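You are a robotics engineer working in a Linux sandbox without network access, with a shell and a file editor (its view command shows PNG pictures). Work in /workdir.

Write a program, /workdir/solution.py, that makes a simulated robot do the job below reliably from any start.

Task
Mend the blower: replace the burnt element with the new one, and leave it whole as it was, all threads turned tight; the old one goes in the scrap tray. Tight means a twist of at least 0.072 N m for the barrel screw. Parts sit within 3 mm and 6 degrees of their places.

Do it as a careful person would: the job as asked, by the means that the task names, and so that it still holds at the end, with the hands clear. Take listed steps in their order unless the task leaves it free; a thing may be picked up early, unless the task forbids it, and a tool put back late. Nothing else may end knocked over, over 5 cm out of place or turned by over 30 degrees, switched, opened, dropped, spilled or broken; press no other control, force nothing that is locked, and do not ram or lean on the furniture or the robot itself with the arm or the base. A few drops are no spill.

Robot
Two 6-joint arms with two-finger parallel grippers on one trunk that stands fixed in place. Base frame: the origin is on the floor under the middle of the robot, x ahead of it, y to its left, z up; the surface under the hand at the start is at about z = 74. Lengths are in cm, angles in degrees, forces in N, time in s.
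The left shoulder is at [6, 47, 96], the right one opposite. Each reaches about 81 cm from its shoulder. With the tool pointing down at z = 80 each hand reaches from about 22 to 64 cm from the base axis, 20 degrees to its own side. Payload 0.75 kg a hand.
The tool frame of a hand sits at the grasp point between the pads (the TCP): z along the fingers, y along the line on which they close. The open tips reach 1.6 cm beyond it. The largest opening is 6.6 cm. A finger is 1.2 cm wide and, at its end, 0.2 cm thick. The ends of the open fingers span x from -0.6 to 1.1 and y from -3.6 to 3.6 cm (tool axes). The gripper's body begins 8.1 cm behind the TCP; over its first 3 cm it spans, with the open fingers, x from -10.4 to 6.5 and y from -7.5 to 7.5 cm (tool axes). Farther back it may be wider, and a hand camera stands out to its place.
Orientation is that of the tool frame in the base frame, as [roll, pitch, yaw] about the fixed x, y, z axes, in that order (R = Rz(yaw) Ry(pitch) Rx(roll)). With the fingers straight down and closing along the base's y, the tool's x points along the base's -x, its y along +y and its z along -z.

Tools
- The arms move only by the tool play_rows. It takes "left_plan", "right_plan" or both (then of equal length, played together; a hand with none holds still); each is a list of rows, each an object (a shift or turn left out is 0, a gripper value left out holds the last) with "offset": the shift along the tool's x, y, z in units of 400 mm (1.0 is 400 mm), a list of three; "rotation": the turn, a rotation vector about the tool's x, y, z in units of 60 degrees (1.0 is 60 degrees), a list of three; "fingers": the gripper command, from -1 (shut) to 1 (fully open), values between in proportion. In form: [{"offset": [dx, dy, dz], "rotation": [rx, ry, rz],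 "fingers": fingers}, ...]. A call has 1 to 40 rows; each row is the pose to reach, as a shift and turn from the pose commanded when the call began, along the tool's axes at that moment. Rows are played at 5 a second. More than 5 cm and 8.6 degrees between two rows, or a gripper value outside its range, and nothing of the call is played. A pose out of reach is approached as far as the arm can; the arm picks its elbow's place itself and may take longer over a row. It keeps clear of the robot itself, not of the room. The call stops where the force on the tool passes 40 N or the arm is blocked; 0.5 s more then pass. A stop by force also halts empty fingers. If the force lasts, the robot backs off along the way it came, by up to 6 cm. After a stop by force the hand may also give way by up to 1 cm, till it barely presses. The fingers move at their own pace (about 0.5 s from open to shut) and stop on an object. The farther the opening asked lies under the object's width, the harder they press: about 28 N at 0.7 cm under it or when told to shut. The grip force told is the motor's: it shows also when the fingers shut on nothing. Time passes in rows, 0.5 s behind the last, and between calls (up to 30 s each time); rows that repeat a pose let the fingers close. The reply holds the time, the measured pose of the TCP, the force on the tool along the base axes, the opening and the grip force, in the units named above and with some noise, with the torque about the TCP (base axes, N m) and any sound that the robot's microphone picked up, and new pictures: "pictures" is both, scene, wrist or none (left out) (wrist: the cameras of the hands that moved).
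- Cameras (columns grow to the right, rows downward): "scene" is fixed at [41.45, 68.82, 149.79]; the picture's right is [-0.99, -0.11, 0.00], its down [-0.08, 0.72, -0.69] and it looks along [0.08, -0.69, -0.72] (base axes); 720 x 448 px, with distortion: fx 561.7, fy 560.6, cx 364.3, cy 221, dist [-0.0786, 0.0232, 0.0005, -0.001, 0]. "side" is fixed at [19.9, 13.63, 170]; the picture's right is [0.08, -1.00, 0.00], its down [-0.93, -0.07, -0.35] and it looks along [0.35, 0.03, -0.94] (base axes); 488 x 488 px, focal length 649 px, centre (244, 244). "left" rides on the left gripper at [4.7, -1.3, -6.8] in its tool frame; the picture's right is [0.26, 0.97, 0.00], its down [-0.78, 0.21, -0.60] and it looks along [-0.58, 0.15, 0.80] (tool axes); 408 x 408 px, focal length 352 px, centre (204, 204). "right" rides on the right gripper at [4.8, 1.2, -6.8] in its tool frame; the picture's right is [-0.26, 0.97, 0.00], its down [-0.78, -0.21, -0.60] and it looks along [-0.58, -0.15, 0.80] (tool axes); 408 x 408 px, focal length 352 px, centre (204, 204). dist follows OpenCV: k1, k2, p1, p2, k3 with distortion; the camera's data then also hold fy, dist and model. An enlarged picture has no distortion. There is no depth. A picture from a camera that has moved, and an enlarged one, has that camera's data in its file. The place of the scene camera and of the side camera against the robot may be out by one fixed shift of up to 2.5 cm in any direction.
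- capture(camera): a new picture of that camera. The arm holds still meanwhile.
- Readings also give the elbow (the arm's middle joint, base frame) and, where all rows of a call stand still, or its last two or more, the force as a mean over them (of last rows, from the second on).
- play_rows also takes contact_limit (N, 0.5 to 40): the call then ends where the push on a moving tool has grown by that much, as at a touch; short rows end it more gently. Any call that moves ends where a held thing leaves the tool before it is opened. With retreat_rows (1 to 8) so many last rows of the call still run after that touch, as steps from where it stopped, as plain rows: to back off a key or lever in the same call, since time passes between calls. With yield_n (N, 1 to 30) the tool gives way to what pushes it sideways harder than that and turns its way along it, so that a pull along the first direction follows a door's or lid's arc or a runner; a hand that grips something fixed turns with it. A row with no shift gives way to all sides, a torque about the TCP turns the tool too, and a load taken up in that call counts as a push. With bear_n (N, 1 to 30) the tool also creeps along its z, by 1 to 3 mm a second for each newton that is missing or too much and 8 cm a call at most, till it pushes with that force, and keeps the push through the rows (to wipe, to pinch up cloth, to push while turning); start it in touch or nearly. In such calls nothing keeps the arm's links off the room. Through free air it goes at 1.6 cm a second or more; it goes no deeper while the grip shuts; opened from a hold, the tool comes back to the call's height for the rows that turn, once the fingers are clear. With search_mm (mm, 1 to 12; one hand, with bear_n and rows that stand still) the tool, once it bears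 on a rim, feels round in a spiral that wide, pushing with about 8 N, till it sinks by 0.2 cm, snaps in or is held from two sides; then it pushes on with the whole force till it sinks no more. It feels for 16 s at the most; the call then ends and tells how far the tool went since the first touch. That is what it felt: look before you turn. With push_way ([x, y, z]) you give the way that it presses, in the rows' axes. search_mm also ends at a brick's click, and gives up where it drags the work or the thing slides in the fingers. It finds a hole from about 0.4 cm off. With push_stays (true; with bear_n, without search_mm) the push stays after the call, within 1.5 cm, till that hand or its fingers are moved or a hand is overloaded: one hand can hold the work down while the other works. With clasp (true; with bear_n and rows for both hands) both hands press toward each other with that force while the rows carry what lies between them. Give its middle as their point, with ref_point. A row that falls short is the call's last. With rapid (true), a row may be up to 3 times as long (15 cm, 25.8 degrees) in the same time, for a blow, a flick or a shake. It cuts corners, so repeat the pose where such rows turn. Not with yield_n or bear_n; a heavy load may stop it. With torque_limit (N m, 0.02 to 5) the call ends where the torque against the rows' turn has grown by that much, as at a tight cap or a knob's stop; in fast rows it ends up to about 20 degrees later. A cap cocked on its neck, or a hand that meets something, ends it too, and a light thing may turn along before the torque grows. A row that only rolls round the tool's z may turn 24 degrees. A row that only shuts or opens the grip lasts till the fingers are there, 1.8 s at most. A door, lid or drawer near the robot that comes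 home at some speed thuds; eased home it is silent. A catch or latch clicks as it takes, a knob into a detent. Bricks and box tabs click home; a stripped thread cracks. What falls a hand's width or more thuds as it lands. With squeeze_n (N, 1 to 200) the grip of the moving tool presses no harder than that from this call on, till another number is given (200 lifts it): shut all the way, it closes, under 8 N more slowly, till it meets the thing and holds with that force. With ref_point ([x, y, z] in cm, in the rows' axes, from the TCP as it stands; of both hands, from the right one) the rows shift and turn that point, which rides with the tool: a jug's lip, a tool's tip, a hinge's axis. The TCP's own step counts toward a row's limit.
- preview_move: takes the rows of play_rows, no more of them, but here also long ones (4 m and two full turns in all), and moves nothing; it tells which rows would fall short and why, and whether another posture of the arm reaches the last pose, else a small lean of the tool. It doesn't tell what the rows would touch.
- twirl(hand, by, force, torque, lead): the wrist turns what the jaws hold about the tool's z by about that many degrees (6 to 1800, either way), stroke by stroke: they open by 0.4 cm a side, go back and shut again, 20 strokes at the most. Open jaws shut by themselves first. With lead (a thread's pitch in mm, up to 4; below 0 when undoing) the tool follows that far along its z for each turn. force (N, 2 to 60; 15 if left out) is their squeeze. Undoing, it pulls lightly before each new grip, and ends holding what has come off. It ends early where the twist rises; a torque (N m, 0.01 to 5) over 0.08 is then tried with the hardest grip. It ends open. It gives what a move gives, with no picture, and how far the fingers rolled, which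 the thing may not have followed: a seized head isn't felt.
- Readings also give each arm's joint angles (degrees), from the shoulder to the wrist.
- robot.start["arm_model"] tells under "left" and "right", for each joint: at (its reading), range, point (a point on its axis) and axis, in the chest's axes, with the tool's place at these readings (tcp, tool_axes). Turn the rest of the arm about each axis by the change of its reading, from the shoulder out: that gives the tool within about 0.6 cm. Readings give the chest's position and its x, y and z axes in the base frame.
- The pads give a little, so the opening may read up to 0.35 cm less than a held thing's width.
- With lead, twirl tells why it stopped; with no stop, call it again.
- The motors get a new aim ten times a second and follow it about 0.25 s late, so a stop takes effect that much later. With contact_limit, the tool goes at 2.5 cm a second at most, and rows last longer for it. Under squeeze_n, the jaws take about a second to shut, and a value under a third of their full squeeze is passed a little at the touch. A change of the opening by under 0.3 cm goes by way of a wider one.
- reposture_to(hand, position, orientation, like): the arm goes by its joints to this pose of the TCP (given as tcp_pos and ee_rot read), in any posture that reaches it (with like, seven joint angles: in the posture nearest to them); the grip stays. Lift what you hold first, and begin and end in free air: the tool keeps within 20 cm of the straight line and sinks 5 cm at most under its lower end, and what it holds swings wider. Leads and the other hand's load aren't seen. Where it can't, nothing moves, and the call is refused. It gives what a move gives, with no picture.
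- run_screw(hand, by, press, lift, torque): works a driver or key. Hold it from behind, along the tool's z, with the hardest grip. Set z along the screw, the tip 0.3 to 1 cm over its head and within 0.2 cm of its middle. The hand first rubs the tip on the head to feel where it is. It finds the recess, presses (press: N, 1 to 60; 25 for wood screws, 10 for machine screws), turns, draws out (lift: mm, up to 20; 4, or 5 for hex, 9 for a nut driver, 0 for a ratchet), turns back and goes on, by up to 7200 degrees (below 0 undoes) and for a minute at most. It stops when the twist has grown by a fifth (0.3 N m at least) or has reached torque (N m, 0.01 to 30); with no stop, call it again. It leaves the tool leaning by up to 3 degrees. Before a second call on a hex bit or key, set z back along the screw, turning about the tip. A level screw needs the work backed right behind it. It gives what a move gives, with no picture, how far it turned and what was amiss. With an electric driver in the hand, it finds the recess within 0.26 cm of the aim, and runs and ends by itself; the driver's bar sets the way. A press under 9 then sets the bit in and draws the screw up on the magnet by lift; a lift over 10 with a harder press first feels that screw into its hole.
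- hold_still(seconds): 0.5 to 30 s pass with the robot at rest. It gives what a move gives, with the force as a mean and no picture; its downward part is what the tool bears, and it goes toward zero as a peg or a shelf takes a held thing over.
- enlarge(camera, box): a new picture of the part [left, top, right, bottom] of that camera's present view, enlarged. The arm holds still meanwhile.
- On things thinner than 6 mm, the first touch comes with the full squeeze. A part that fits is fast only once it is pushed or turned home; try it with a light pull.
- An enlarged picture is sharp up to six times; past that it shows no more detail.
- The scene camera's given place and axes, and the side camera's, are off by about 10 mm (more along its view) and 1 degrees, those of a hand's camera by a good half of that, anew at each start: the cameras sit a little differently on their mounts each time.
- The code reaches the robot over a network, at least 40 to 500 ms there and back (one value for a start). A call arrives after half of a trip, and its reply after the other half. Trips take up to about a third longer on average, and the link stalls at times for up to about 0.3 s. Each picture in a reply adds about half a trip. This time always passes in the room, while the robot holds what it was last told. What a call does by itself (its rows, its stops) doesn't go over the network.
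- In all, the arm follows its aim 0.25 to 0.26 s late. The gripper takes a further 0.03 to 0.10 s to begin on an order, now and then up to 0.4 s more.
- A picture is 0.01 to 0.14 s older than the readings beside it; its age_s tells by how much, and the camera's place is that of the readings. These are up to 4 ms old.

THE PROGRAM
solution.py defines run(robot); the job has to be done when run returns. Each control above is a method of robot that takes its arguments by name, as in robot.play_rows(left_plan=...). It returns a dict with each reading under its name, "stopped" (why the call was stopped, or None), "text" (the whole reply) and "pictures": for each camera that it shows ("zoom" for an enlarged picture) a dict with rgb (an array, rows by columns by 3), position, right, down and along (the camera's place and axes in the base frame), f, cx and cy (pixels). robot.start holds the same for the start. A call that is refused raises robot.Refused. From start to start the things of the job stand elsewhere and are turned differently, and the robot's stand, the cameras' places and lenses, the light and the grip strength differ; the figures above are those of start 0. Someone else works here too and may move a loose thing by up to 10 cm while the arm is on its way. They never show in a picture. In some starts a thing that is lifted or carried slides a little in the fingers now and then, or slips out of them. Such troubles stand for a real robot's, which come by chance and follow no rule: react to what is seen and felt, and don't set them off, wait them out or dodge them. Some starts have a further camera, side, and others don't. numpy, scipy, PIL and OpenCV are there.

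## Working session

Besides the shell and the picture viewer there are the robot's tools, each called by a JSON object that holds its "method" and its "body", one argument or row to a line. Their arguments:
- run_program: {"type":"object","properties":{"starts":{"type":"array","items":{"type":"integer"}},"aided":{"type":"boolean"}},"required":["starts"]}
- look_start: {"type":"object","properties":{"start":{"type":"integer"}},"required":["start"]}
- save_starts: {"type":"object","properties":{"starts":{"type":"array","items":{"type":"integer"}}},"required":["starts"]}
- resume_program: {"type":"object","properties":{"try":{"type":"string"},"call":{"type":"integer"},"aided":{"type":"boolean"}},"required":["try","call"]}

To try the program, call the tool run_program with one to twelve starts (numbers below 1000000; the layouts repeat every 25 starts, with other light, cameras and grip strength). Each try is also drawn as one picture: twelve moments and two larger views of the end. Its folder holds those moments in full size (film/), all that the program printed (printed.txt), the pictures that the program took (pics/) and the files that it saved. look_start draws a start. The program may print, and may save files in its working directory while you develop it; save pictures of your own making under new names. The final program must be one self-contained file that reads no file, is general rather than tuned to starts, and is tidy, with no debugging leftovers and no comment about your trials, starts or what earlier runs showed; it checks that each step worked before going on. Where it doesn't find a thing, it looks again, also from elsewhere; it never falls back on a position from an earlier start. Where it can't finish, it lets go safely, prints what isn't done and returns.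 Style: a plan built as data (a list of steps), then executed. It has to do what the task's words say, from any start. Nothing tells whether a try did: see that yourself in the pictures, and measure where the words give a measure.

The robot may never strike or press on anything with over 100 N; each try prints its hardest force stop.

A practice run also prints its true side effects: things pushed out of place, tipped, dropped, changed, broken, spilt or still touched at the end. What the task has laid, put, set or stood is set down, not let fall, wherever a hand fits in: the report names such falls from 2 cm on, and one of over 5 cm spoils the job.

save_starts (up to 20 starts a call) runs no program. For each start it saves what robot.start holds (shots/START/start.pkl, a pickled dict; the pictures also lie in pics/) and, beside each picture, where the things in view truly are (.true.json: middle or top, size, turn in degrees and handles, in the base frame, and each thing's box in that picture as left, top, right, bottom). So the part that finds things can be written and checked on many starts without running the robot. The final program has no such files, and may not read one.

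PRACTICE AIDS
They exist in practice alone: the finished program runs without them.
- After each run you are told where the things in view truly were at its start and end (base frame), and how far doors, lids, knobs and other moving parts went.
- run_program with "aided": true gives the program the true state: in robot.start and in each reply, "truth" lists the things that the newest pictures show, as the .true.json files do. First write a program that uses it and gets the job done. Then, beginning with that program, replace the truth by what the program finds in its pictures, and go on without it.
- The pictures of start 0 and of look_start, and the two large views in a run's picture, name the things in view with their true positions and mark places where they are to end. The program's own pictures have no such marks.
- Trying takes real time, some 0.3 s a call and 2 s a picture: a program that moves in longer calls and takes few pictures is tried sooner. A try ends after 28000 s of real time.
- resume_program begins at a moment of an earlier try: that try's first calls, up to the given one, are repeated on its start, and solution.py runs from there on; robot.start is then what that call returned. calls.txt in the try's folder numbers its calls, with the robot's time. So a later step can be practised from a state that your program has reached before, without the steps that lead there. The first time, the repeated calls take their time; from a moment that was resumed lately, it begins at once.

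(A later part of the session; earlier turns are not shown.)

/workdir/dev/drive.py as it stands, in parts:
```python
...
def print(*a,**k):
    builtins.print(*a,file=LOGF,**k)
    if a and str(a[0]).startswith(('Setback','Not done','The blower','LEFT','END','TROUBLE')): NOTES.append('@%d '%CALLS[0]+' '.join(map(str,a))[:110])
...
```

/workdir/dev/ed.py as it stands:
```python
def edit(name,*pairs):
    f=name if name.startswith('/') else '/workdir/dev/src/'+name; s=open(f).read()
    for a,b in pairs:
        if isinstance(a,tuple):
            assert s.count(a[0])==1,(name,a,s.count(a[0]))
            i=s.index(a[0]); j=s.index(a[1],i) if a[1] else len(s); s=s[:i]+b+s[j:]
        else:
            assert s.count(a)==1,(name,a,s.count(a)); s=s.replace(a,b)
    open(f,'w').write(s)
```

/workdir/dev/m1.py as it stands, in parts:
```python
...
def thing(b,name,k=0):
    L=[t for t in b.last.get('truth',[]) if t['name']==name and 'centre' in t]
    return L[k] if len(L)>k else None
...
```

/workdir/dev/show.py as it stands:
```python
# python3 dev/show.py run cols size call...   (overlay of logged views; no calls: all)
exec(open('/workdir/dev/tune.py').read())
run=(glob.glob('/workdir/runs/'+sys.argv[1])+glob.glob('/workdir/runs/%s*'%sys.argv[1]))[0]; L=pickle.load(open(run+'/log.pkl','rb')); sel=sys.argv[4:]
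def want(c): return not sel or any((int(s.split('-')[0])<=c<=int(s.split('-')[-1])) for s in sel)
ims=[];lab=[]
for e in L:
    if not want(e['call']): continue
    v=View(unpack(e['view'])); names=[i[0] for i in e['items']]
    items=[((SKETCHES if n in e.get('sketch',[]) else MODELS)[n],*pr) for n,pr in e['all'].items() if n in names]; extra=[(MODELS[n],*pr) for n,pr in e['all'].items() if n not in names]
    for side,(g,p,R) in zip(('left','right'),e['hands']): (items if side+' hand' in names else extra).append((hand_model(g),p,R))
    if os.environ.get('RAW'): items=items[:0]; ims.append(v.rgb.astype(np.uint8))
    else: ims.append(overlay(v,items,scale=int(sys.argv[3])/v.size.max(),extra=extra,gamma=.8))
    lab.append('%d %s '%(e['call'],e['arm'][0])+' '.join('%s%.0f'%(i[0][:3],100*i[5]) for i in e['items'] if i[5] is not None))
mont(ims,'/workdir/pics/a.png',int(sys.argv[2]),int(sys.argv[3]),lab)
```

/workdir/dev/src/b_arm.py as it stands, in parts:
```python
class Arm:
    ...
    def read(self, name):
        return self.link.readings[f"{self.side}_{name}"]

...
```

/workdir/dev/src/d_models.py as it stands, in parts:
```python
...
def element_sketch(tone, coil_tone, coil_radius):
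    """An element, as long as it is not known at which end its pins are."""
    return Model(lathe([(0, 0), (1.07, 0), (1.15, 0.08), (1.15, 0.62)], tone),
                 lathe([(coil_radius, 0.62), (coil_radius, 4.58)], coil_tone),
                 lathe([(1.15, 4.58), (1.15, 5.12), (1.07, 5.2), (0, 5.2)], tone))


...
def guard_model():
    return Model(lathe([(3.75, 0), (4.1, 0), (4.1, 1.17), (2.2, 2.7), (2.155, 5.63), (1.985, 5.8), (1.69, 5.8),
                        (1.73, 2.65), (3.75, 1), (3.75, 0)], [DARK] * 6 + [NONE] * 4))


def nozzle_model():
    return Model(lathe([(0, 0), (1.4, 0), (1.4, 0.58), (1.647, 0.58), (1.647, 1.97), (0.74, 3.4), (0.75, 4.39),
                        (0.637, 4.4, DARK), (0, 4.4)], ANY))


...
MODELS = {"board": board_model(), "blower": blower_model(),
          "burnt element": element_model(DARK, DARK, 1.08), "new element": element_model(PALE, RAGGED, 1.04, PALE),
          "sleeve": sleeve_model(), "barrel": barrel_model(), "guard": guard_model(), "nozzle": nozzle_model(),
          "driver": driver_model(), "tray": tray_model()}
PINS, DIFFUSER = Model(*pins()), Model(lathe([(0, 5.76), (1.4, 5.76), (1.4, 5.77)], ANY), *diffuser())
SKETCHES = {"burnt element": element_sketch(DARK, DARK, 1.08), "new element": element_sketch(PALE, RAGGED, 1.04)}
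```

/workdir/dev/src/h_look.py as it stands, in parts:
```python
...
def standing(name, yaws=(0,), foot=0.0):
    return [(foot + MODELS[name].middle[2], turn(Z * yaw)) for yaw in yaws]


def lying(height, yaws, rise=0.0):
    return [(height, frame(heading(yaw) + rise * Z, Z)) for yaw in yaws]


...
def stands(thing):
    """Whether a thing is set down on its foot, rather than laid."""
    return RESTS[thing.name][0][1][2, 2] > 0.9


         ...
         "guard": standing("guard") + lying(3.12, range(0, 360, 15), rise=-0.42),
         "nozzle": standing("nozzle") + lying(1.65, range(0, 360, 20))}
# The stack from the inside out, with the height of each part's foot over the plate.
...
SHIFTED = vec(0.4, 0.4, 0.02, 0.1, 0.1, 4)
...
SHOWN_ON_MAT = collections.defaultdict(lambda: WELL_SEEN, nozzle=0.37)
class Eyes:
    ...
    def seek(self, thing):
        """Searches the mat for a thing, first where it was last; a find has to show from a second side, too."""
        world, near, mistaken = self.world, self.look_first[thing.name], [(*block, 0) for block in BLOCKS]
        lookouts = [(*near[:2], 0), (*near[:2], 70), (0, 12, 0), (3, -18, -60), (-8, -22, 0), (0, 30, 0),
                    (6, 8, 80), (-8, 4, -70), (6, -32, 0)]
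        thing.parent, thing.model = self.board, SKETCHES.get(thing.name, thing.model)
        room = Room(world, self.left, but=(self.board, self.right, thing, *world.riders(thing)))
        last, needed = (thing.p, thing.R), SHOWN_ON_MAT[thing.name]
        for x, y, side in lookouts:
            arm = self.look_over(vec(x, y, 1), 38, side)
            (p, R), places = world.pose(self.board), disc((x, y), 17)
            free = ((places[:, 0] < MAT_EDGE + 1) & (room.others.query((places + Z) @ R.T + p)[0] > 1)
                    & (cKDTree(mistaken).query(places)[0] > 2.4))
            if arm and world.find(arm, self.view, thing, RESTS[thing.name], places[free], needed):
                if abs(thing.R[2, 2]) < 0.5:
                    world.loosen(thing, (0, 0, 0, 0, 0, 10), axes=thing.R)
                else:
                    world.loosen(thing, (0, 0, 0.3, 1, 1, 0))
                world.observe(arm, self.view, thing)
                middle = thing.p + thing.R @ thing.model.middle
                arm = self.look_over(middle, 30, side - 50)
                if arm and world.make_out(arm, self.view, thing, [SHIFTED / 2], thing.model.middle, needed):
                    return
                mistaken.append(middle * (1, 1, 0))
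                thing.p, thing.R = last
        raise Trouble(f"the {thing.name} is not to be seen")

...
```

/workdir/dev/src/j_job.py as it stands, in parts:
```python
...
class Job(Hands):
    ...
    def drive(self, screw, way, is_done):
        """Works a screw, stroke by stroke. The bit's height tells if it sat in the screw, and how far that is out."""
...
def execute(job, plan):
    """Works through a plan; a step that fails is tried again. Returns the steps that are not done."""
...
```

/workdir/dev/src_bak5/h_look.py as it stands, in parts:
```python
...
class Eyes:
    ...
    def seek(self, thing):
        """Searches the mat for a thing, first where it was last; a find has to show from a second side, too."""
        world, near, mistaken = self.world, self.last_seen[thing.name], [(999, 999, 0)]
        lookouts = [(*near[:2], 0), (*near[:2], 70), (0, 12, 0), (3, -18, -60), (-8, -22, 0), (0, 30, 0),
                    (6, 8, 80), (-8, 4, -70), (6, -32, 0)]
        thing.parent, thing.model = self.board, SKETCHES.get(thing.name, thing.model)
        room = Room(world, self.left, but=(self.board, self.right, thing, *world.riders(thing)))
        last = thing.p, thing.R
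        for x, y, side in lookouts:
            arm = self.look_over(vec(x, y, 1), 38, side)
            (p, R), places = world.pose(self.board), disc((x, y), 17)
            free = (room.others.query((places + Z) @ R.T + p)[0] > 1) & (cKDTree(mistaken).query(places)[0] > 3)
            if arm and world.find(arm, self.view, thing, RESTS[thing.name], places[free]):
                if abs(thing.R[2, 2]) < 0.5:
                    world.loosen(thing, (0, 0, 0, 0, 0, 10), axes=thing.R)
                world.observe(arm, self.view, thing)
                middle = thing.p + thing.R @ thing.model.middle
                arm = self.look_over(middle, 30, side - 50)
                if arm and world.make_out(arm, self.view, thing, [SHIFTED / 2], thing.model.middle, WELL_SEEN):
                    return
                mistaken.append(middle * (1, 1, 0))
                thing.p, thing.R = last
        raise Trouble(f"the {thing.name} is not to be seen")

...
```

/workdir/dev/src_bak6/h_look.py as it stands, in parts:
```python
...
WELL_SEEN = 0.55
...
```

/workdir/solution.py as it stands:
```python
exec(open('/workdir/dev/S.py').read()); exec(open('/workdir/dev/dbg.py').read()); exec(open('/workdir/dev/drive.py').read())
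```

```bash
cd /workdir; python3 - <<'E'
exec(open('/workdir/dev/ed.py').read())
edit('d_models.py',
("def nozzle_model():\n","def nozzle_model(tone):\n"),
("(0.637, 4.4, DARK), (0, 4.4)], ANY))","(0.637, 4.4, DARK), (0, 4.4)], tone))"),
('"guard": guard_model(), "nozzle": nozzle_model(),','"guard": guard_model(), "nozzle": nozzle_model(ANY),'),
('''SKETCHES = {"burnt element": element_sketch(DARK, DARK, 1.08), "new element": element_sketch(PALE, RAGGED, 1.04)}''',
'''# What is looked for in a search of the mat. From afar, only the nozzle's tint tells it from the print there.
SKETCHES = {"burnt element": element_sketch(DARK, DARK, 1.08), "new element": element_sketch(PALE, RAGGED, 1.04),
            "nozzle": nozzle_model(WARM)}'''))
edit('h_look.py',
('''"nozzle": standing("nozzle") + lying(1.65, range(0, 360, 20))}''','''"nozzle": standing("nozzle") + lying(1.65, range(0, 360, 20)) + lying(1.47, range(0, 360, 20), rise=-0.37)}'''),
("        last, needed = (thing.p, thing.R), SHOWN_ON_MAT[thing.name]\n","        last = thing.p, thing.R\n"),
("RESTS[thing.name], places[free], needed):","RESTS[thing.name], places[free], WELL_SEEN):"),
('''[SHIFTED / 2], thing.model.middle, needed):
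                    return
''','''[SHIFTED / 2], thing.model.middle, WELL_SEEN):
                    if stands(thing):
                        thing.model = MODELS[thing.name]
                    return
'''))
E
python3 dev/lint.py
```

```text
unused look_over None
2379 lines; longest 120 ; over 120: 0
```

{"method": "resume_program", "body": {
  "try": "081_start171",
  "call": 833,
  "aided": true
}}

```text
start 171: the program ran to its end; ended at 1291 s after 168 calls; force stops 0; side effects: none; picture: runs/089_start171/film.png
truly, at the start (base frame, cm): ceramic diffuser middle [40.5, 19.0, 90.4], turned -90.0 degrees; steel barrel middle [40.5, 19.0, 88.1], turned -90.0 degrees; heat guard middle [40.5, 19.0, 87.3], turned -90.0 degrees; new element middle [33.7, 29.0, 76.0], turned 153.0 degrees; nozzle middle [40.5, 19.0, 93.5], turned -90.0 degrees; scrap tray top [46.0, -11.0, 75.3], turned -90.0 degrees; cross screwdriver middle [29.0, -5.0, 76.4], turned 90.0 degrees; hand blower middle [44.3, 19.0, 79.8], turned -90.0 degrees; scrap tray middle [46.0, -11.0, 76.3], turned -90.0 degrees; blower kit board middle [39.0, 19.0, 74.9], turned -90.0 degrees; blower leaflet middle [68.6, 12.4, 87.3], turned -88.0 degrees
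truly, at the end (base frame, cm): mica sleeve middle [40.7, 18.8, 87.3], turned -90.0 degrees; ceramic diffuser middle [40.6, 18.9, 90.4], turned -90.0 degrees; steel barrel middle [29.1, 36.0, 79.3], turned 179.0 degrees; heat guard middle [48.5, 55.0, 77.8], turned -2.0 degrees; new element middle [33.9, 28.9, 76.1], turned 153.0 degrees; barrel screw middle [32.1, 36.0, 75.7], turned -160.0 degrees; nozzle middle [36.6, 55.1, 77.1], turned -149.0 degrees; scrap tray top [46.1, -11.1, 75.3], turned -90.0 degrees; red heater lead middle [54.0, 77.0, 74.3]; red heater plug middle [64.4, 74.6, 74.7], turned -90.0 degrees; red heater plug middle [64.4, 79.4, 74.7], turned -90.0 degrees; white probe lead middle [54.0, 86.9, 74.3]; white probe plug middle [64.6, 84.6, 74.7], turned -90.0 degrees; hand blower middle [44.4, 18.8, 79.8], turned -90.0 degrees; cross screwdriver middle [29.3, -5.0, 76.4], turned 89.0 degrees; blower kit board middle [39.1, 18.9, 74.9], turned -90.0 degrees
toppled nozzle 853
   locate None
   nozzle [34.6, 48.8, 76.4] 5.0 110 at call 860 now 860
   believed [34.27 48.85 76.39] [ 0.01  0.94 -0.35]
   nozzle [36.6, 55.1, 77.1] -149.0 0 at call 912 now 912
   left 0 912
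toppled guard 939
   locate None
   guard [36.4, 42.8, 78.0] 177.0 113 at call 946 now 946
   believed [36.14 42.75 78.01] [-0.07 -0.92 -0.39]
   guard [48.5, 55.0, 77.8] -2.0 0 at call 1001 now 1001
   left 0 1001
@1001 END call 1001 real 286 wall 02:20:12 cpu 43 cwd /workdir/runs/089_start171 MB 239 {'play_rows': [121.0, 215.0,
```

```bash
cd /workdir; cut -c1-220 runs/089_start171/log.txt; python3 dev/show.py 089_start171 8 200 859-2000
```

```text
wall 02:15:27
resumed /workdir/runs/081_start171/c833.pkl
  > 833 pick_standing nozzle
   shut 844 left nozzle gap [3.11] h 2.49 off [ 0.02 -0.01  0.  ] axis [ 0. -0. -1.]
STEP - locate <<run_path>.Thing object at 0x7ff8204e2470> call 853 t 1077.6 real 39
  > 853 locate nozzle
  > 853 check_blower
  > 856 seek nozzle
   = 860 nozzle err[-0.33  0.05 -0.01] tilt 110.2/110 yaw 89/5.0
STEP - refetch nozzle call 860 t 1088.7 real 53
  > 860 pick_lying nozzle
   grip left [  1.3   -1.   -15.     0.     4.75   1.6 ] depth 1.52 lean 35 leeway 0.50 at [-6.06 29.89  1.47] 90 cpu 0.6
   shut 869 left nozzle gap [2.98] h 1.28 off [0.06 0.05 0.23] axis [ 0.96  0.   -0.26]
  > 871 park nozzle
  > 871 stand_up nozzle
  > 882 seek nozzle
  > 889 pick_standing nozzle
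   shut 899 left nozzle gap [3.13] h 2.53 off [ 0.01  0.02 -0.  ] axis [-0. -0. -1.]
  > 901 park nozzle
   = 912 blower err[-0.25 -0.01  0.11] tilt 0.0/0 yaw 0/-90.0; nozzle err[-0.18 -0.1  -0.01] tilt 0.1/0 yaw -14/-149.0
  > 912 pick_standing guard
   shut 929 left guard gap [4.35] h 4.91 off [-0.06 -0.03 -0.  ] axis [ 0.01  0.   -1.  ]
STEP - locate <<run_path>.Thing object at 0x7ff8204e2360> call 939 t 1202.1 real 184
  > 939 locate guard
  > 939 check_blower
  > 942 seek guard
   = 946 guard err[-0.26 -0.05  0.01] tilt 113.0/113 yaw -94/177.0
STEP - refetch guard call 946 t 1213.3 real 197
  > 946 pick_lying guard
   grip left [  4.2   -1.     0.   -22.     5.95   1.6 ] depth 1.37 lean 31 leeway 0.50 at [-4.21 23.81  3.1 ] -94 cpu 0.6
   shut 956 left guard gap [4.2] h 4.14 off [ 0.   -0.01  0.39] axis [ 1.    0.01 -0.  ]
  > 958 park guard
  > 958 stand_up guard
  > 971 seek guard
  > 976 pick_standing guard
   shut 989 left guard gap [4.3] h 5.03 off [-0.06  0.04 -0.  ] axis [-0. -0. -1.]
  > 991 park guard
   = 1001 blower err[-0.22  0.01  0.14] tilt 0.0/0 yaw 0/-90.0; guard err[-0.07 -0.08 -0.01] tilt 0.1/0 yaw -2/-2.0
END call 1001 real 286 wall 02:20:12 cpu 43 cwd /workdir/runs/089_start171 MB 239 {'play_rows': [121.0, 215.0, 243.0], 'capture': [43.0, 23.0, 0.0], 'hold_still': [2.0, 4.0, 5.0], 'enlarge': [2.0, 2.0, 0.0]}
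```

View /workdir/pics/a.png

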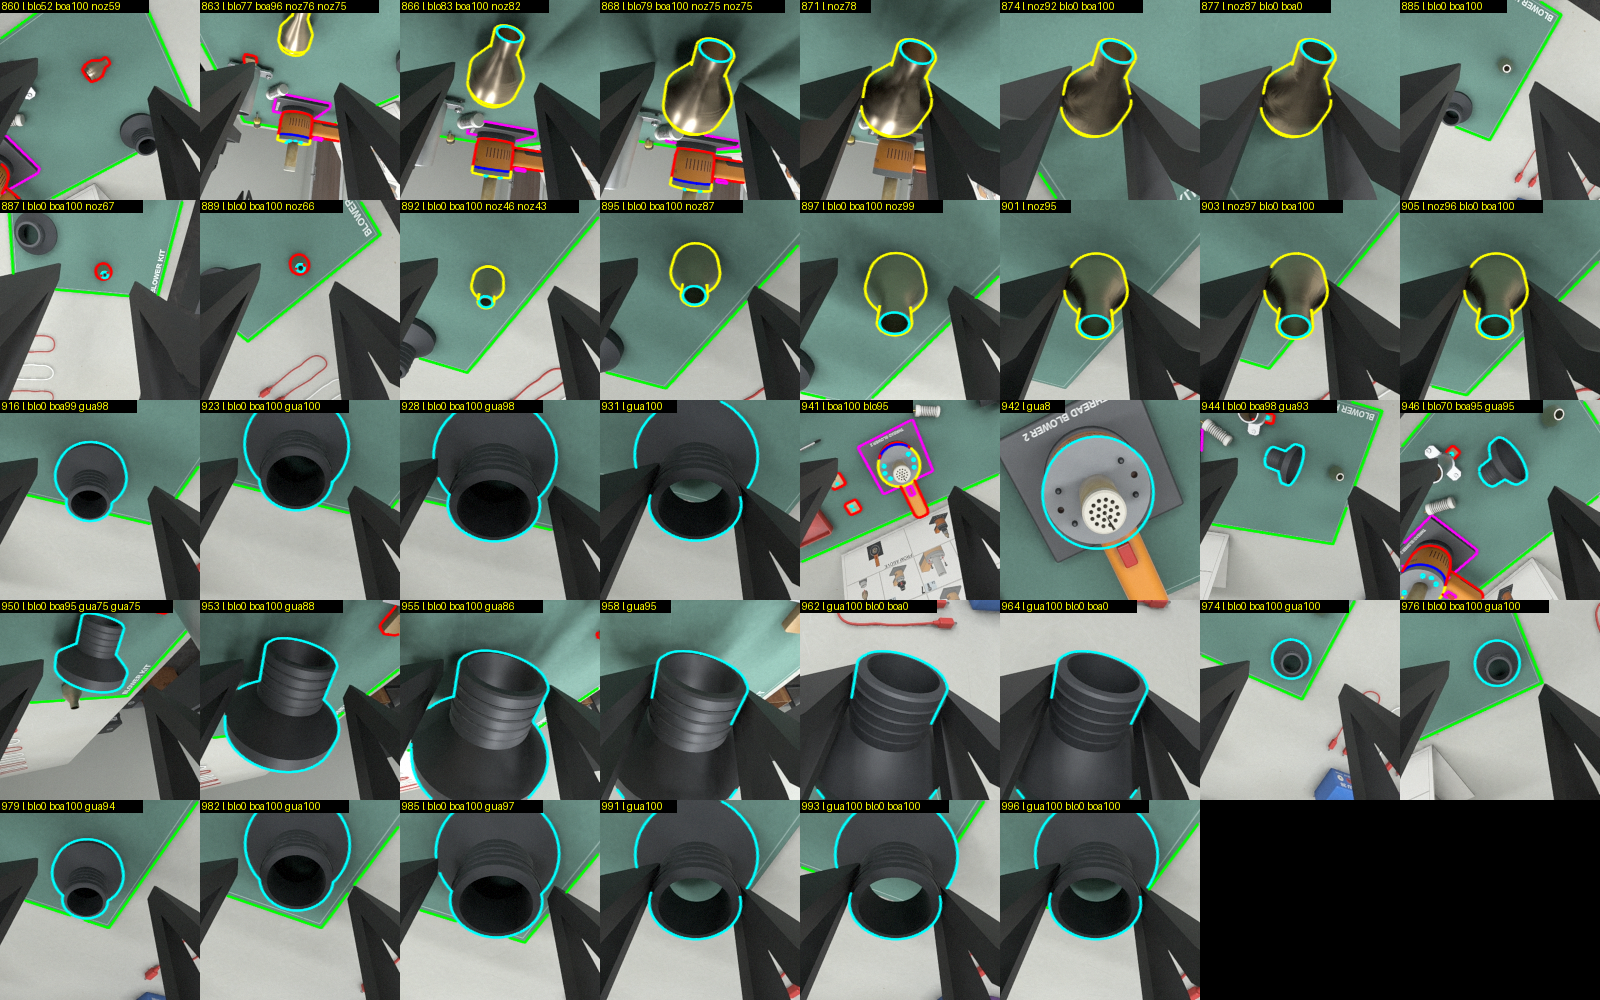

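```bash
cd /workdir; python3 - <<'E'
exec(open('/workdir/dev/ed.py').read())
edit('h_look.py',
("        last = thing.p, thing.R\n","        last, needed = (thing.p, thing.R), SHOWN_ON_MAT[thing.name]\n"),
("RESTS[thing.name], places[free], WELL_SEEN):","RESTS[thing.name], places[free], needed):"),
('''[SHIFTED / 2], thing.model.middle, WELL_SEEN):''','''[SHIFTED / 2], thing.model.middle, needed):'''))
E
python3 dev/lint.py; cp -r dev/src dev/src_bak11
cat > dev/x_held.py <<'E'
def half(self,screw): self.drive(screw,1,lambda risen,resists,levels:len(levels)>=2)
Job.half=half; MOST_SETBACKS=3
def experiment(job):
    left=execute(job,[('put_on','barrel'),('half',0),('put_back','driver')]); builtins.print(len(left),CALLS[0],SCREWS)
    left=execute(job,[('take_off','barrel')]); builtins.print(len(left),CALLS[0],SCREWS)
E
echo '{"verb":1,"cap":1100,"state":"081_start171/c833.pkl","exp":"x_held.py"}' > dev/cfg.json
```

```text
unused look_over None
2379 lines; longest 120 ; over 120: 0
```

{"method": "resume_program", "body": {
  "try": "081_start171",
  "call": 833,
  "aided": true
}}

```text
start 171: the program ran to its end; ended at 1964 s after 751 calls; force stops 0; side effects: none; picture: runs/090_start171/film.png
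truly, at the start (base frame, cm): ceramic diffuser middle [40.5, 19.0, 90.4], turned -90.0 degrees; steel barrel middle [40.5, 19.0, 88.1], turned -90.0 degrees; heat guard middle [40.5, 19.0, 87.3], turned -90.0 degrees; new element middle [33.7, 29.0, 76.0], turned 153.0 degrees; nozzle middle [40.5, 19.0, 93.5], turned -90.0 degrees; scrap tray top [46.0, -11.0, 75.3], turned -90.0 degrees; cross screwdriver middle [29.0, -5.0, 76.4], turned 90.0 degrees; hand blower middle [44.3, 19.0, 79.8], turned -90.0 degrees; scrap tray middle [46.0, -11.0, 76.3], turned -90.0 degrees; blower kit board middle [39.0, 19.0, 74.9], turned -90.0 degrees; blower leaflet middle [68.6, 12.4, 87.3], turned -88.0 degrees
truly, at the end (base frame, cm): mica sleeve middle [40.7, 18.8, 87.3], turned -87.0 degrees; ceramic diffuser middle [40.7, 18.8, 90.4], turned -83.0 degrees; steel barrel middle [29.0, 36.1, 79.3], turned 180.0 degrees; heat guard middle [50.8, 49.1, 77.8], turned -89.0 degrees; new element middle [33.9, 28.9, 76.1], turned 153.0 degrees; barrel screw middle [32.1, 36.0, 75.7], turned 174.0 degrees; barrel screw middle [25.9, 36.1, 75.7], turned 108.0 degrees; nozzle middle [40.4, 55.1, 77.1], turned -90.0 degrees; scrap tray top [46.1, -11.1, 75.3], turned -90.0 degrees; blower kit board middle [39.1, 18.9, 74.9], turned -90.0 degrees; hand blower middle [44.5, 18.8, 79.8], turned -90.0 degrees; cross screwdriver middle [29.8, -5.1, 76.1], turned 88.0 degrees; scrap tray middle [46.1, -11.1, 76.3], turned -90.0 degrees
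0 1075 [([40.7, 21.9, 84.6], -1.0, 0)]
0 1584 [([32.1, 36.0, 75.7], 174.0, 5), ([25.9, 36.1, 75.7], 108.0, 3)]
@1103 Setback in 'take off barrel': the barrel does not come off
@1584 END call 1584 real 1085 wall 02:39:42 cpu 124 cwd /workdir/runs/090_start171 MB 170 {'play_rows': [582.0, 864.
```

```bash
cd /workdir; cut -c1-230 runs/090_start171/log.txt
```

```text
wall 02:21:38
resumed /workdir/runs/081_start171/c833.pkl
STEP - put_on barrel call 833 t 1043.1 real 2
  > 833 pick_standing barrel
   shut 844 left barrel gap [3.19] h 6.18 off [0.   0.01 0.  ] axis [-0.  0. -1.]
   gauge 851 barrel [ 0.09 -0.12  9.96] [-0.27  1.18  0.  ] fit blo100 boa96 sle100 bar93 F [0.7, -1.2, 3.2]
   gauge 854 barrel [0.08 0.01 8.22] [-0.03  0.14  0.04] fit blo100 boa100 sle100 bar97 F [11.8, -9.8, 1.2]
   gauge 860 barrel [ 0.05 -0.04  7.13] [-0.08 -0.28 -0.11] fit blo100 boa100 sle100 bar100 F [-6.7, 5.3, -3.0]
   gauge 871 barrel [ 0.06 -0.05  6.4 ] [-0.05  0.03  0.27] fit blo100 boa100 sle100 bar100 F [0.8, -1.5, 3.8]
  > 871 seat_barrel barrel
   gauge 874 barrel [0.1  0.06 1.39] [ 0.27  0.01 -0.31] fit blo100 boa0 sle85 bar98 F [1.4, -1.5, 2.7]
   gauge 881 barrel [ 0.07  0.03 -0.02] [-0.08 -0.01 -0.51] fit blo91 boa0 sle91 bar94 F [2.7, -1.1, 11.8]
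   heads 881 [0.9, 0.65] [([40.7, 21.9, 84.9], -56.0, 0), ([40.7, 15.7, 84.9], 88.0, 0)]
   = 883 blower err[-0.31  0.02  0.07] tilt 0.1/0 yaw 0/-90.0; barrel err[-0.33 -0.04  0.08] tilt 0.1/0 yaw -0/-90.0
STEP - half 0 call 883 t 1100.9 real 88
  > 883 pick_lying driver
   grip right [10.9  1.   0.   0.   4.   1.6] depth 1.11 lean 3 leeway 0.50 at [-11.46 -24.16   1.23] -91 cpu 1.7
   shut 894 right driver gap [2.58] h 10.88 off [ 0.   -0.01  0.55] axis [-1.  0.  0.]
  > 896 hand_over driver
   shut 918 left driver gap [2.25] h 12.99 off [ 0.03 -0.04 -0.  ] axis [ 0.    0.01 -1.  ]
   sight 928 [-0.09 -0.04 13.03] d [-0.05  0.02  0.05] roll -79 gap 2.25 fit [0.92, 1.0]
TOUCH [ 0.14 -0.38 -0.03] tip [-0.09 -0.04 13.  ] d [ 0.   -0.   -0.03]
at [ 0.12 -0.32  1.27] fit blo98 boa0 bar100 [84.9]
at [ 0.17 -0.23  1.06] fit blo98 boa0 bar100 [84.9]
at [ 0.19 -0.14  1.27] fit blo98 boa0 bar100 [84.9]
   stroke 961 n 24 0 1 False M -0.01 q7 -134 pre [-0.07 -0.19  1.17] at [-0.05 -0.14  1.15] fit blo92 boa0 bar99 [84.8]
   sight 968 [-0.45  0.12 13.1 ] d [-0.36  0.16  0.11] roll -80 gap 2.25 fit [0.93, 0.98]
TOUCH [ 0.13 -0.28 -0.09] tip [-0.44  0.12 13.01] d [ 0.   -0.   -0.09]
at [ 0.05 -0.23  1.19] fit blo95 boa0 bar95 [84.8, 84.9]
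   stroke 991 n 12 0 1 False M 0.04 q7 -133 pre [-0.41 -0.55  0.84] at [-0.38 -0.47  0.84] fit blo88 boa0 bar97 [84.8, 84.9]
   sight 998 [-0.09 -0.12 13.06] d [ 0.35 -0.24  0.05] roll -79 gap 2.27 fit [0.9, 1.0]
TOUCH [ 0.12 -0.1  -0.11] tip [-0.09 -0.12 12.95] d [ 0.   -0.   -0.11]
at [ 0.21 -0.21  1.19] fit blo98 boa0 bar100 [84.8]
   stroke 1026 n 17 0 1 False M -0.01 q7 -134 pre [-0.14  0.02  0.84] sat [-0.13  0.05  0.82] tip [-0.   -0.11 12.95] d [ 0.09  0.01 -0.  ] at [-0.04  0.05  0.83] fit blo87 boa0 bar99 [84.7]
   stroke 1034 n 6 0 1 False M 0.01 q7 -135 pre [-0.09  0.01  0.8 ] sat [-0.05  0.04  0.79] tip [ 0.04 -0.1  12.95] d [ 0.04  0.01 -0.  ] at [-0.01  0.03  0.79] fit blo93 boa0 bar100 [84.6]
STEP - put_back driver call 1038 t 1297.4 real 288
  > 1038 hand_over driver
   shut 1057 right driver gap [2.58] h 10.91 off [-0.    0.    0.37] axis [-1.   -0.   -0.01]
   = 1075 blower err[-0.43  0.07  0.03] tilt 0.1/0 yaw -0/-90.0; driver err[-0.51 -0.15 -0.26] tilt 86.8/22 yaw -91/89.0
STEP - take_off barrel call 1075 t 1355.3 real 351
  > 1075 pull_off barrel
   shut 1090 left barrel gap [3.19] h 6.16 off [-0.05 -0.03 -0.  ] axis [ 0. -0. -1.]
   gauge 1097 barrel [-0.01  0.05  0.21] [-0.63 -0.08 -1.31] fit blo92 boa0 sle97 bar95 F [7.1, -5.6, -20.4]
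   gauge 1102 barrel [-0.03 -0.01  0.25] [-1.33  0.8  -1.34] fit blo95 boa0 sle63 bar93 F [2.7, -3.1, -17.5]
   at take_off:107 > pull_off:73 call 1103
Setback in 'take off barrel': the barrel does not come off
STEP - recover call 1103 t 1381.2 real 386
  > 1109 check_blower
STEP - undo 0 call 1111 t 1391.7 real 393
  > 1111 pick_lying driver
   grip right [10.9  1.   0.   0.   4.   1.6] depth 1.11 lean 3 leeway 0.50 at [-11.43 -24.02   1.23] -91 cpu 1.7
   shut 1120 right driver gap [2.6] h 10.86 off [0.   0.01 0.69] axis [-1.   -0.    0.01]
  > 1122 hand_over driver
   shut 1139 left driver gap [2.27] h 12.93 off [-0.02  0.05 -0.  ] axis [ 0.01  0.   -1.  ]
   sight 1149 [-0.14 -0.06 12.98] d [-0.05  0.02  0.07] roll -79 gap 2.27 fit [0.92, 1.0]
TOUCH [ 0.25 -0.16 -0.05] tip [-0.14 -0.06 12.94] d [ 0.   -0.   -0.05]
at [ 0.21 -0.02  1.07] fit blo93 boa0 bar100 [84.6]
at [0.08 0.02 1.1 ] fit blo93 boa0 bar100 [84.6]
at [0.04 0.01 1.08] fit blo93 boa0 bar100 [84.6]
   stroke 1183 n 25 0 -1 False M -0.02 q7 135 pre [0.17 0.18 0.83] sat [0.1  0.12 0.86] tip [-0.06 -0.04 12.93] d [0.07 0.02 0.  ] at [0.09 0.04 0.86] fit blo97 boa0 bar99 [84.7]
   stroke 1194 n 9 0 -1 False M -0.05 q7 135 pre [0.14 0.01 0.91] sat [ 0.09 -0.04  0.94] tip [-0.11 -0.01 12.92] d [-0.04  0.02  0.  ] at [ 0.06 -0.    0.94] fit blo99 boa0 bar100 [84.7]
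   stroke 1207 n 10 0 -1 False M -0.04 q7 135 pre [0.18 0.07 1.11] at [0.14 0.03 1.15] fit blo98 boa0 bar99 [84.8]
   sight 1214 [-0.13  0.08 13.1 ] d [-0.03  0.1   0.18] roll -80 gap 2.25 fit [0.94, 1.0]
TOUCH [ 0.23 -0.13  0.02] tip [-0.13  0.08 13.11] d [-0.    0.    0.02]
at [ 0.03 -0.08  1.21] fit blo92 boa0 bar100 [84.8]
at [ 0.15 -0.08  1.19] fit blo92 boa0 bar100 [84.8]
at [ 0.08 -0.02  1.21] fit blo92 boa0 bar100 [84.8]
   stroke 1247 n 24 0 -1 False M -0.04 q7 134 pre [0.08 0.08 1.23] at [-0.01  0.05  1.27] fit blo99 boa0 bar100 [84.9]
   sight 1254 [ 0.09  0.06 13.12] d [ 0.22 -0.02  0.01] roll -80 gap 2.25 fit [0.94, 1.0]
TOUCH [ 0.14  0.01 -0.03] tip [ 0.09  0.06 13.08] d [ 0.   -0.   -0.03]
at [ 0.1  -0.02  1.25] fit blo95 boa0 bar100 [84.9, 84.9]
at [0.09 0.01 1.26] fit blo95 boa0 bar100 [84.9, 84.9]
at [0.09 0.01 1.27] fit blo95 boa0 bar100 [84.9, 84.9]
   stroke 1290 n 27 0 -1 False M 0.01 q7 135 pre [ 0.13 -0.12  1.  ] sat [ 0.05 -0.15  1.03] tip [-0.03  0.07 13.08] d [-0.12  0.01  0.  ] at [ 0.03 -0.03  1.03] fit blo99 boa0 bar100 [84.9, 84.9]
   stroke 1298 n 5 0 -1 False M 0.0 q7 134 pre [ 0.01 -0.02  1.01] sat [-0.03 -0.07  1.04] tip [-0.08  0.06 13.08] d [-0.05 -0.01  0.  ] at [-0.03 -0.02  1.03] fit blo99 boa0 bar100 [84.9, 84.9]
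   stroke 1310 n 10 0 -1 False M -0.01 q7 135 pre [-0.    0.02  1.01] sat [-0.03 -0.04  1.03] tip [-0.1   0.04 13.08] d [-0.03 -0.01  0.  ] at [-0.02 -0.01  1.03] fit blo99 boa0 bar100 [84.9, 84.9]
at [ 0.25 -0.01  1.3 ] fit blo92 boa0 bar100 [84.9, 84.9]
   stroke 1327 n 15 0 -1 False M -0.02 q7 135 pre [0.09 0.07 1.01] sat [0.04 0.02 1.04] tip [-0.09  0.06 13.08] d [ 0.01  0.01 -0.  ] at [0.03 0.01 1.04] fit blo100 boa0 bar99 [84.9, 84.9]
STEP - undo 1 call 1330 t 1651.2 real 701
   sight 1333 [-0.46  0.04 13.23] d [-0.37 -0.02  0.15] roll -80 gap 2.25 fit [0.96, 1.0]
  > 1333 hand_over driver
   shut 1350 right driver gap [2.56] h 10.93 off [ 0.   -0.04  0.39] axis [-1.    0.01  0.  ]
  > 1356 hand_over driver
   shut 1370 left driver gap [2.27] h 12.89 off [-0.1  -0.08 -0.  ] axis [ 0.  0. -1.]
   sight 1377 [ 0.05 -0.02 13.29] d [ 0.24 -0.1   0.38] roll -80 gap 2.25 fit [0.94, 1.0]
TOUCH [ 0.15 -0.12 -0.06] tip [ 0.05 -0.02 13.23] d [ 0.   -0.   -0.06]
at [0.02 0.02 1.28] fit blo96 boa0 bar93 [84.9, 84.9]
at [ 0.15 -0.13  1.28] fit blo96 boa0 bar93 [84.9, 84.9]
at [ 0.13 -0.12  1.27] fit blo96 boa0 bar93 [84.9, 84.9]
      ! call 1410 stopped in row 12 (left hand): the torque grew by the amount asked; the commanded pose is 
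      ! call 1411 stopped in row 4 (left hand): the torque grew by the amount asked; the commanded pose is n
   stroke 1411 n 22 1 -1 True M 0.03 q7 72 pre [ 0.03 -0.12  0.98] sat [-0.07 -0.04  0.96] tip [-0.01 -0.02 13.23] d [-0.06  0.    0.  ] at [-0.01 -0.01  0.96] fit blo92 boa0 bar97 [84.9, 84.9]
   sight 1417 [-0.06  0.04 13.31] d [-0.05  0.06  0.08] roll -59 gap 2.54 fit [0.88, 0.95]
TOUCH [ 0.01 -0.   -0.11] tip [-0.06  0.04 13.2 ] d [ 0.   -0.   -0.11]
      ! call 1435 stopped in row 4 (left hand): the torque grew by the amount asked; the commanded pose is n
   stroke 1436 n 9 1 -1 False M -0.04 q7 -59 pre [0.2  0.18 0.95] sat [0.14 0.25 0.94] tip [-0.27  0.02 13.2 ] d [-0.21 -0.02 -0.  ] at [0.08 0.04 0.94] fit blo98 boa0 bar88 [84.9, 84.9]
   stroke 1446 n 8 1 -1 False M 0.0 q7 135 pre [-0.03  0.02  0.83] at [-0.11 -0.01  0.8 ] fit blo94 boa0 bar91 [84.9, 84.9]
   sight 1453 [-0.34 -0.03 13.08] d [-0.07 -0.05 -0.12] roll -36 gap 2.54 fit [0.92, 0.98]
TOUCH [ 0.04  0.05 -0.05] tip [-0.34 -0.03 13.04] d [ 0.   -0.   -0.04]
at [-0.04 -0.09  1.17] fit blo94 boa0 bar97 [84.9, 84.9]
at [ 0.22 -0.1   1.24] fit blo94 boa0 bar97 [84.9, 84.9]
at [ 0.22 -0.12  1.24] fit blo94 boa0 bar97 [84.9, 84.9]
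      ! call 1486 stopped in row 9 (left hand): the torque grew by the amount asked; the commanded pose is n
   stroke 1487 n 24 1 -1 False M -0.05 q7 49 pre [ 0.28 -0.32  1.  ] sat [ 0.16 -0.27  0.96] tip [-0.24  0.03 13.04] d [0.1  0.05 0.  ] at [ 0.06 -0.22  0.95] fit blo92 boa0 bar98 [84.9, 84.9]
at [ 0.14 -0.08  1.26] fit blo94 boa0 bar98 [84.9, 84.9]
at [ 0.09 -0.07  1.25] fit blo94 boa0 bar98 [84.9, 84.9]
   stroke 1512 n 23 1 -1 False M -0.01 q7 134 pre [-0.04  0.06  0.99] sat [-0.1   0.03  0.97] tip [-0.21 -0.   13.04] d [ 0.03 -0.03  0.  ] at [-0.07  0.    0.97] fit blo94 boa0 bar81 [84.9, 84.9]
STEP - put_back driver call 1516 t 1870.3 real 983
  > 1516 hand_over driver
   shut 1535 right driver gap [2.33] h 10.74 off [-0.   -0.03  0.41] axis [-1.   -0.   -0.01]
   = 1554 blower err[-0.37  0.1  -0.  ] tilt 0.2/0 yaw -0/-90.0; driver err[-1.   -0.08  0.  ] tilt 86.8/101 yaw -91/88.0
STEP - take_off barrel call 1554 t 1928.7 real 1039
  > 1554 pull_off barrel
   shut 1566 left barrel gap [3.19] h 6.23 off [0.01 0.05 0.  ] axis [ 0.  0. -1.]
   gauge 1572 barrel [-0.02  0.05  1.66] [-0.16 -0.15  0.2 ] fit blo95 boa0 sle100 bar97 F [2.0, -1.1, -7.4]
  > 1574 park barrel
   = 1584 blower err[-0.33  0.03 -0.  ] tilt 0.1/0 yaw 0/-90.0; barrel err[-0.26 -0.   -0.06] tilt 0.2/0 yaw -90/180.0
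END call 1584 real 1085 wall 02:39:42 cpu 124 cwd /workdir/runs/090_start171 MB 170 {'play_rows': [582.0, 864.0, 919.0], 'capture': [115.0, 67.0, 0.0], 'enlarge': [53.0, 31.0, 0.0], 'hold_still': [1.0, 1.0, 2.0]}
```

```bash
cd /workdir && ls dev/src && cat dev/build.sh && grep -n "resists" dev/src/*.py
```

```text
a_motion.py
b_arm.py
c_shapes.py
d_models.py
e_vision.py
f_world.py
g_room.py
h_look.py
i_hands.py
j_job.py
cat /workdir/dev/src/[a-y]_*.py > /workdir/solution.py
dev/src/j_job.py:314:            resists = self.stroke(screw, way)
dev/src/j_job.py:325:            done = sat and is_done(self.levels[screw] - BIT_HEIGHT, resists, levels)
dev/src/j_job.py:326:            if done or resists or not sat:
dev/src/j_job.py:337:        def is_free(risen, resists, levels):
dev/src/j_job.py:339:            return risen > 0.7 * THREAD and (stays or len(levels) > THREAD / RISE + 1) or resists and risen > THREAD
dev/src/j_job.py:344:        """Turns a screw in until it is down and resists with the torque."""
dev/src/j_job.py:345:        self.drive(screw, 1, lambda risen, resists, _: resists and risen < 0.3 * THREAD)
```

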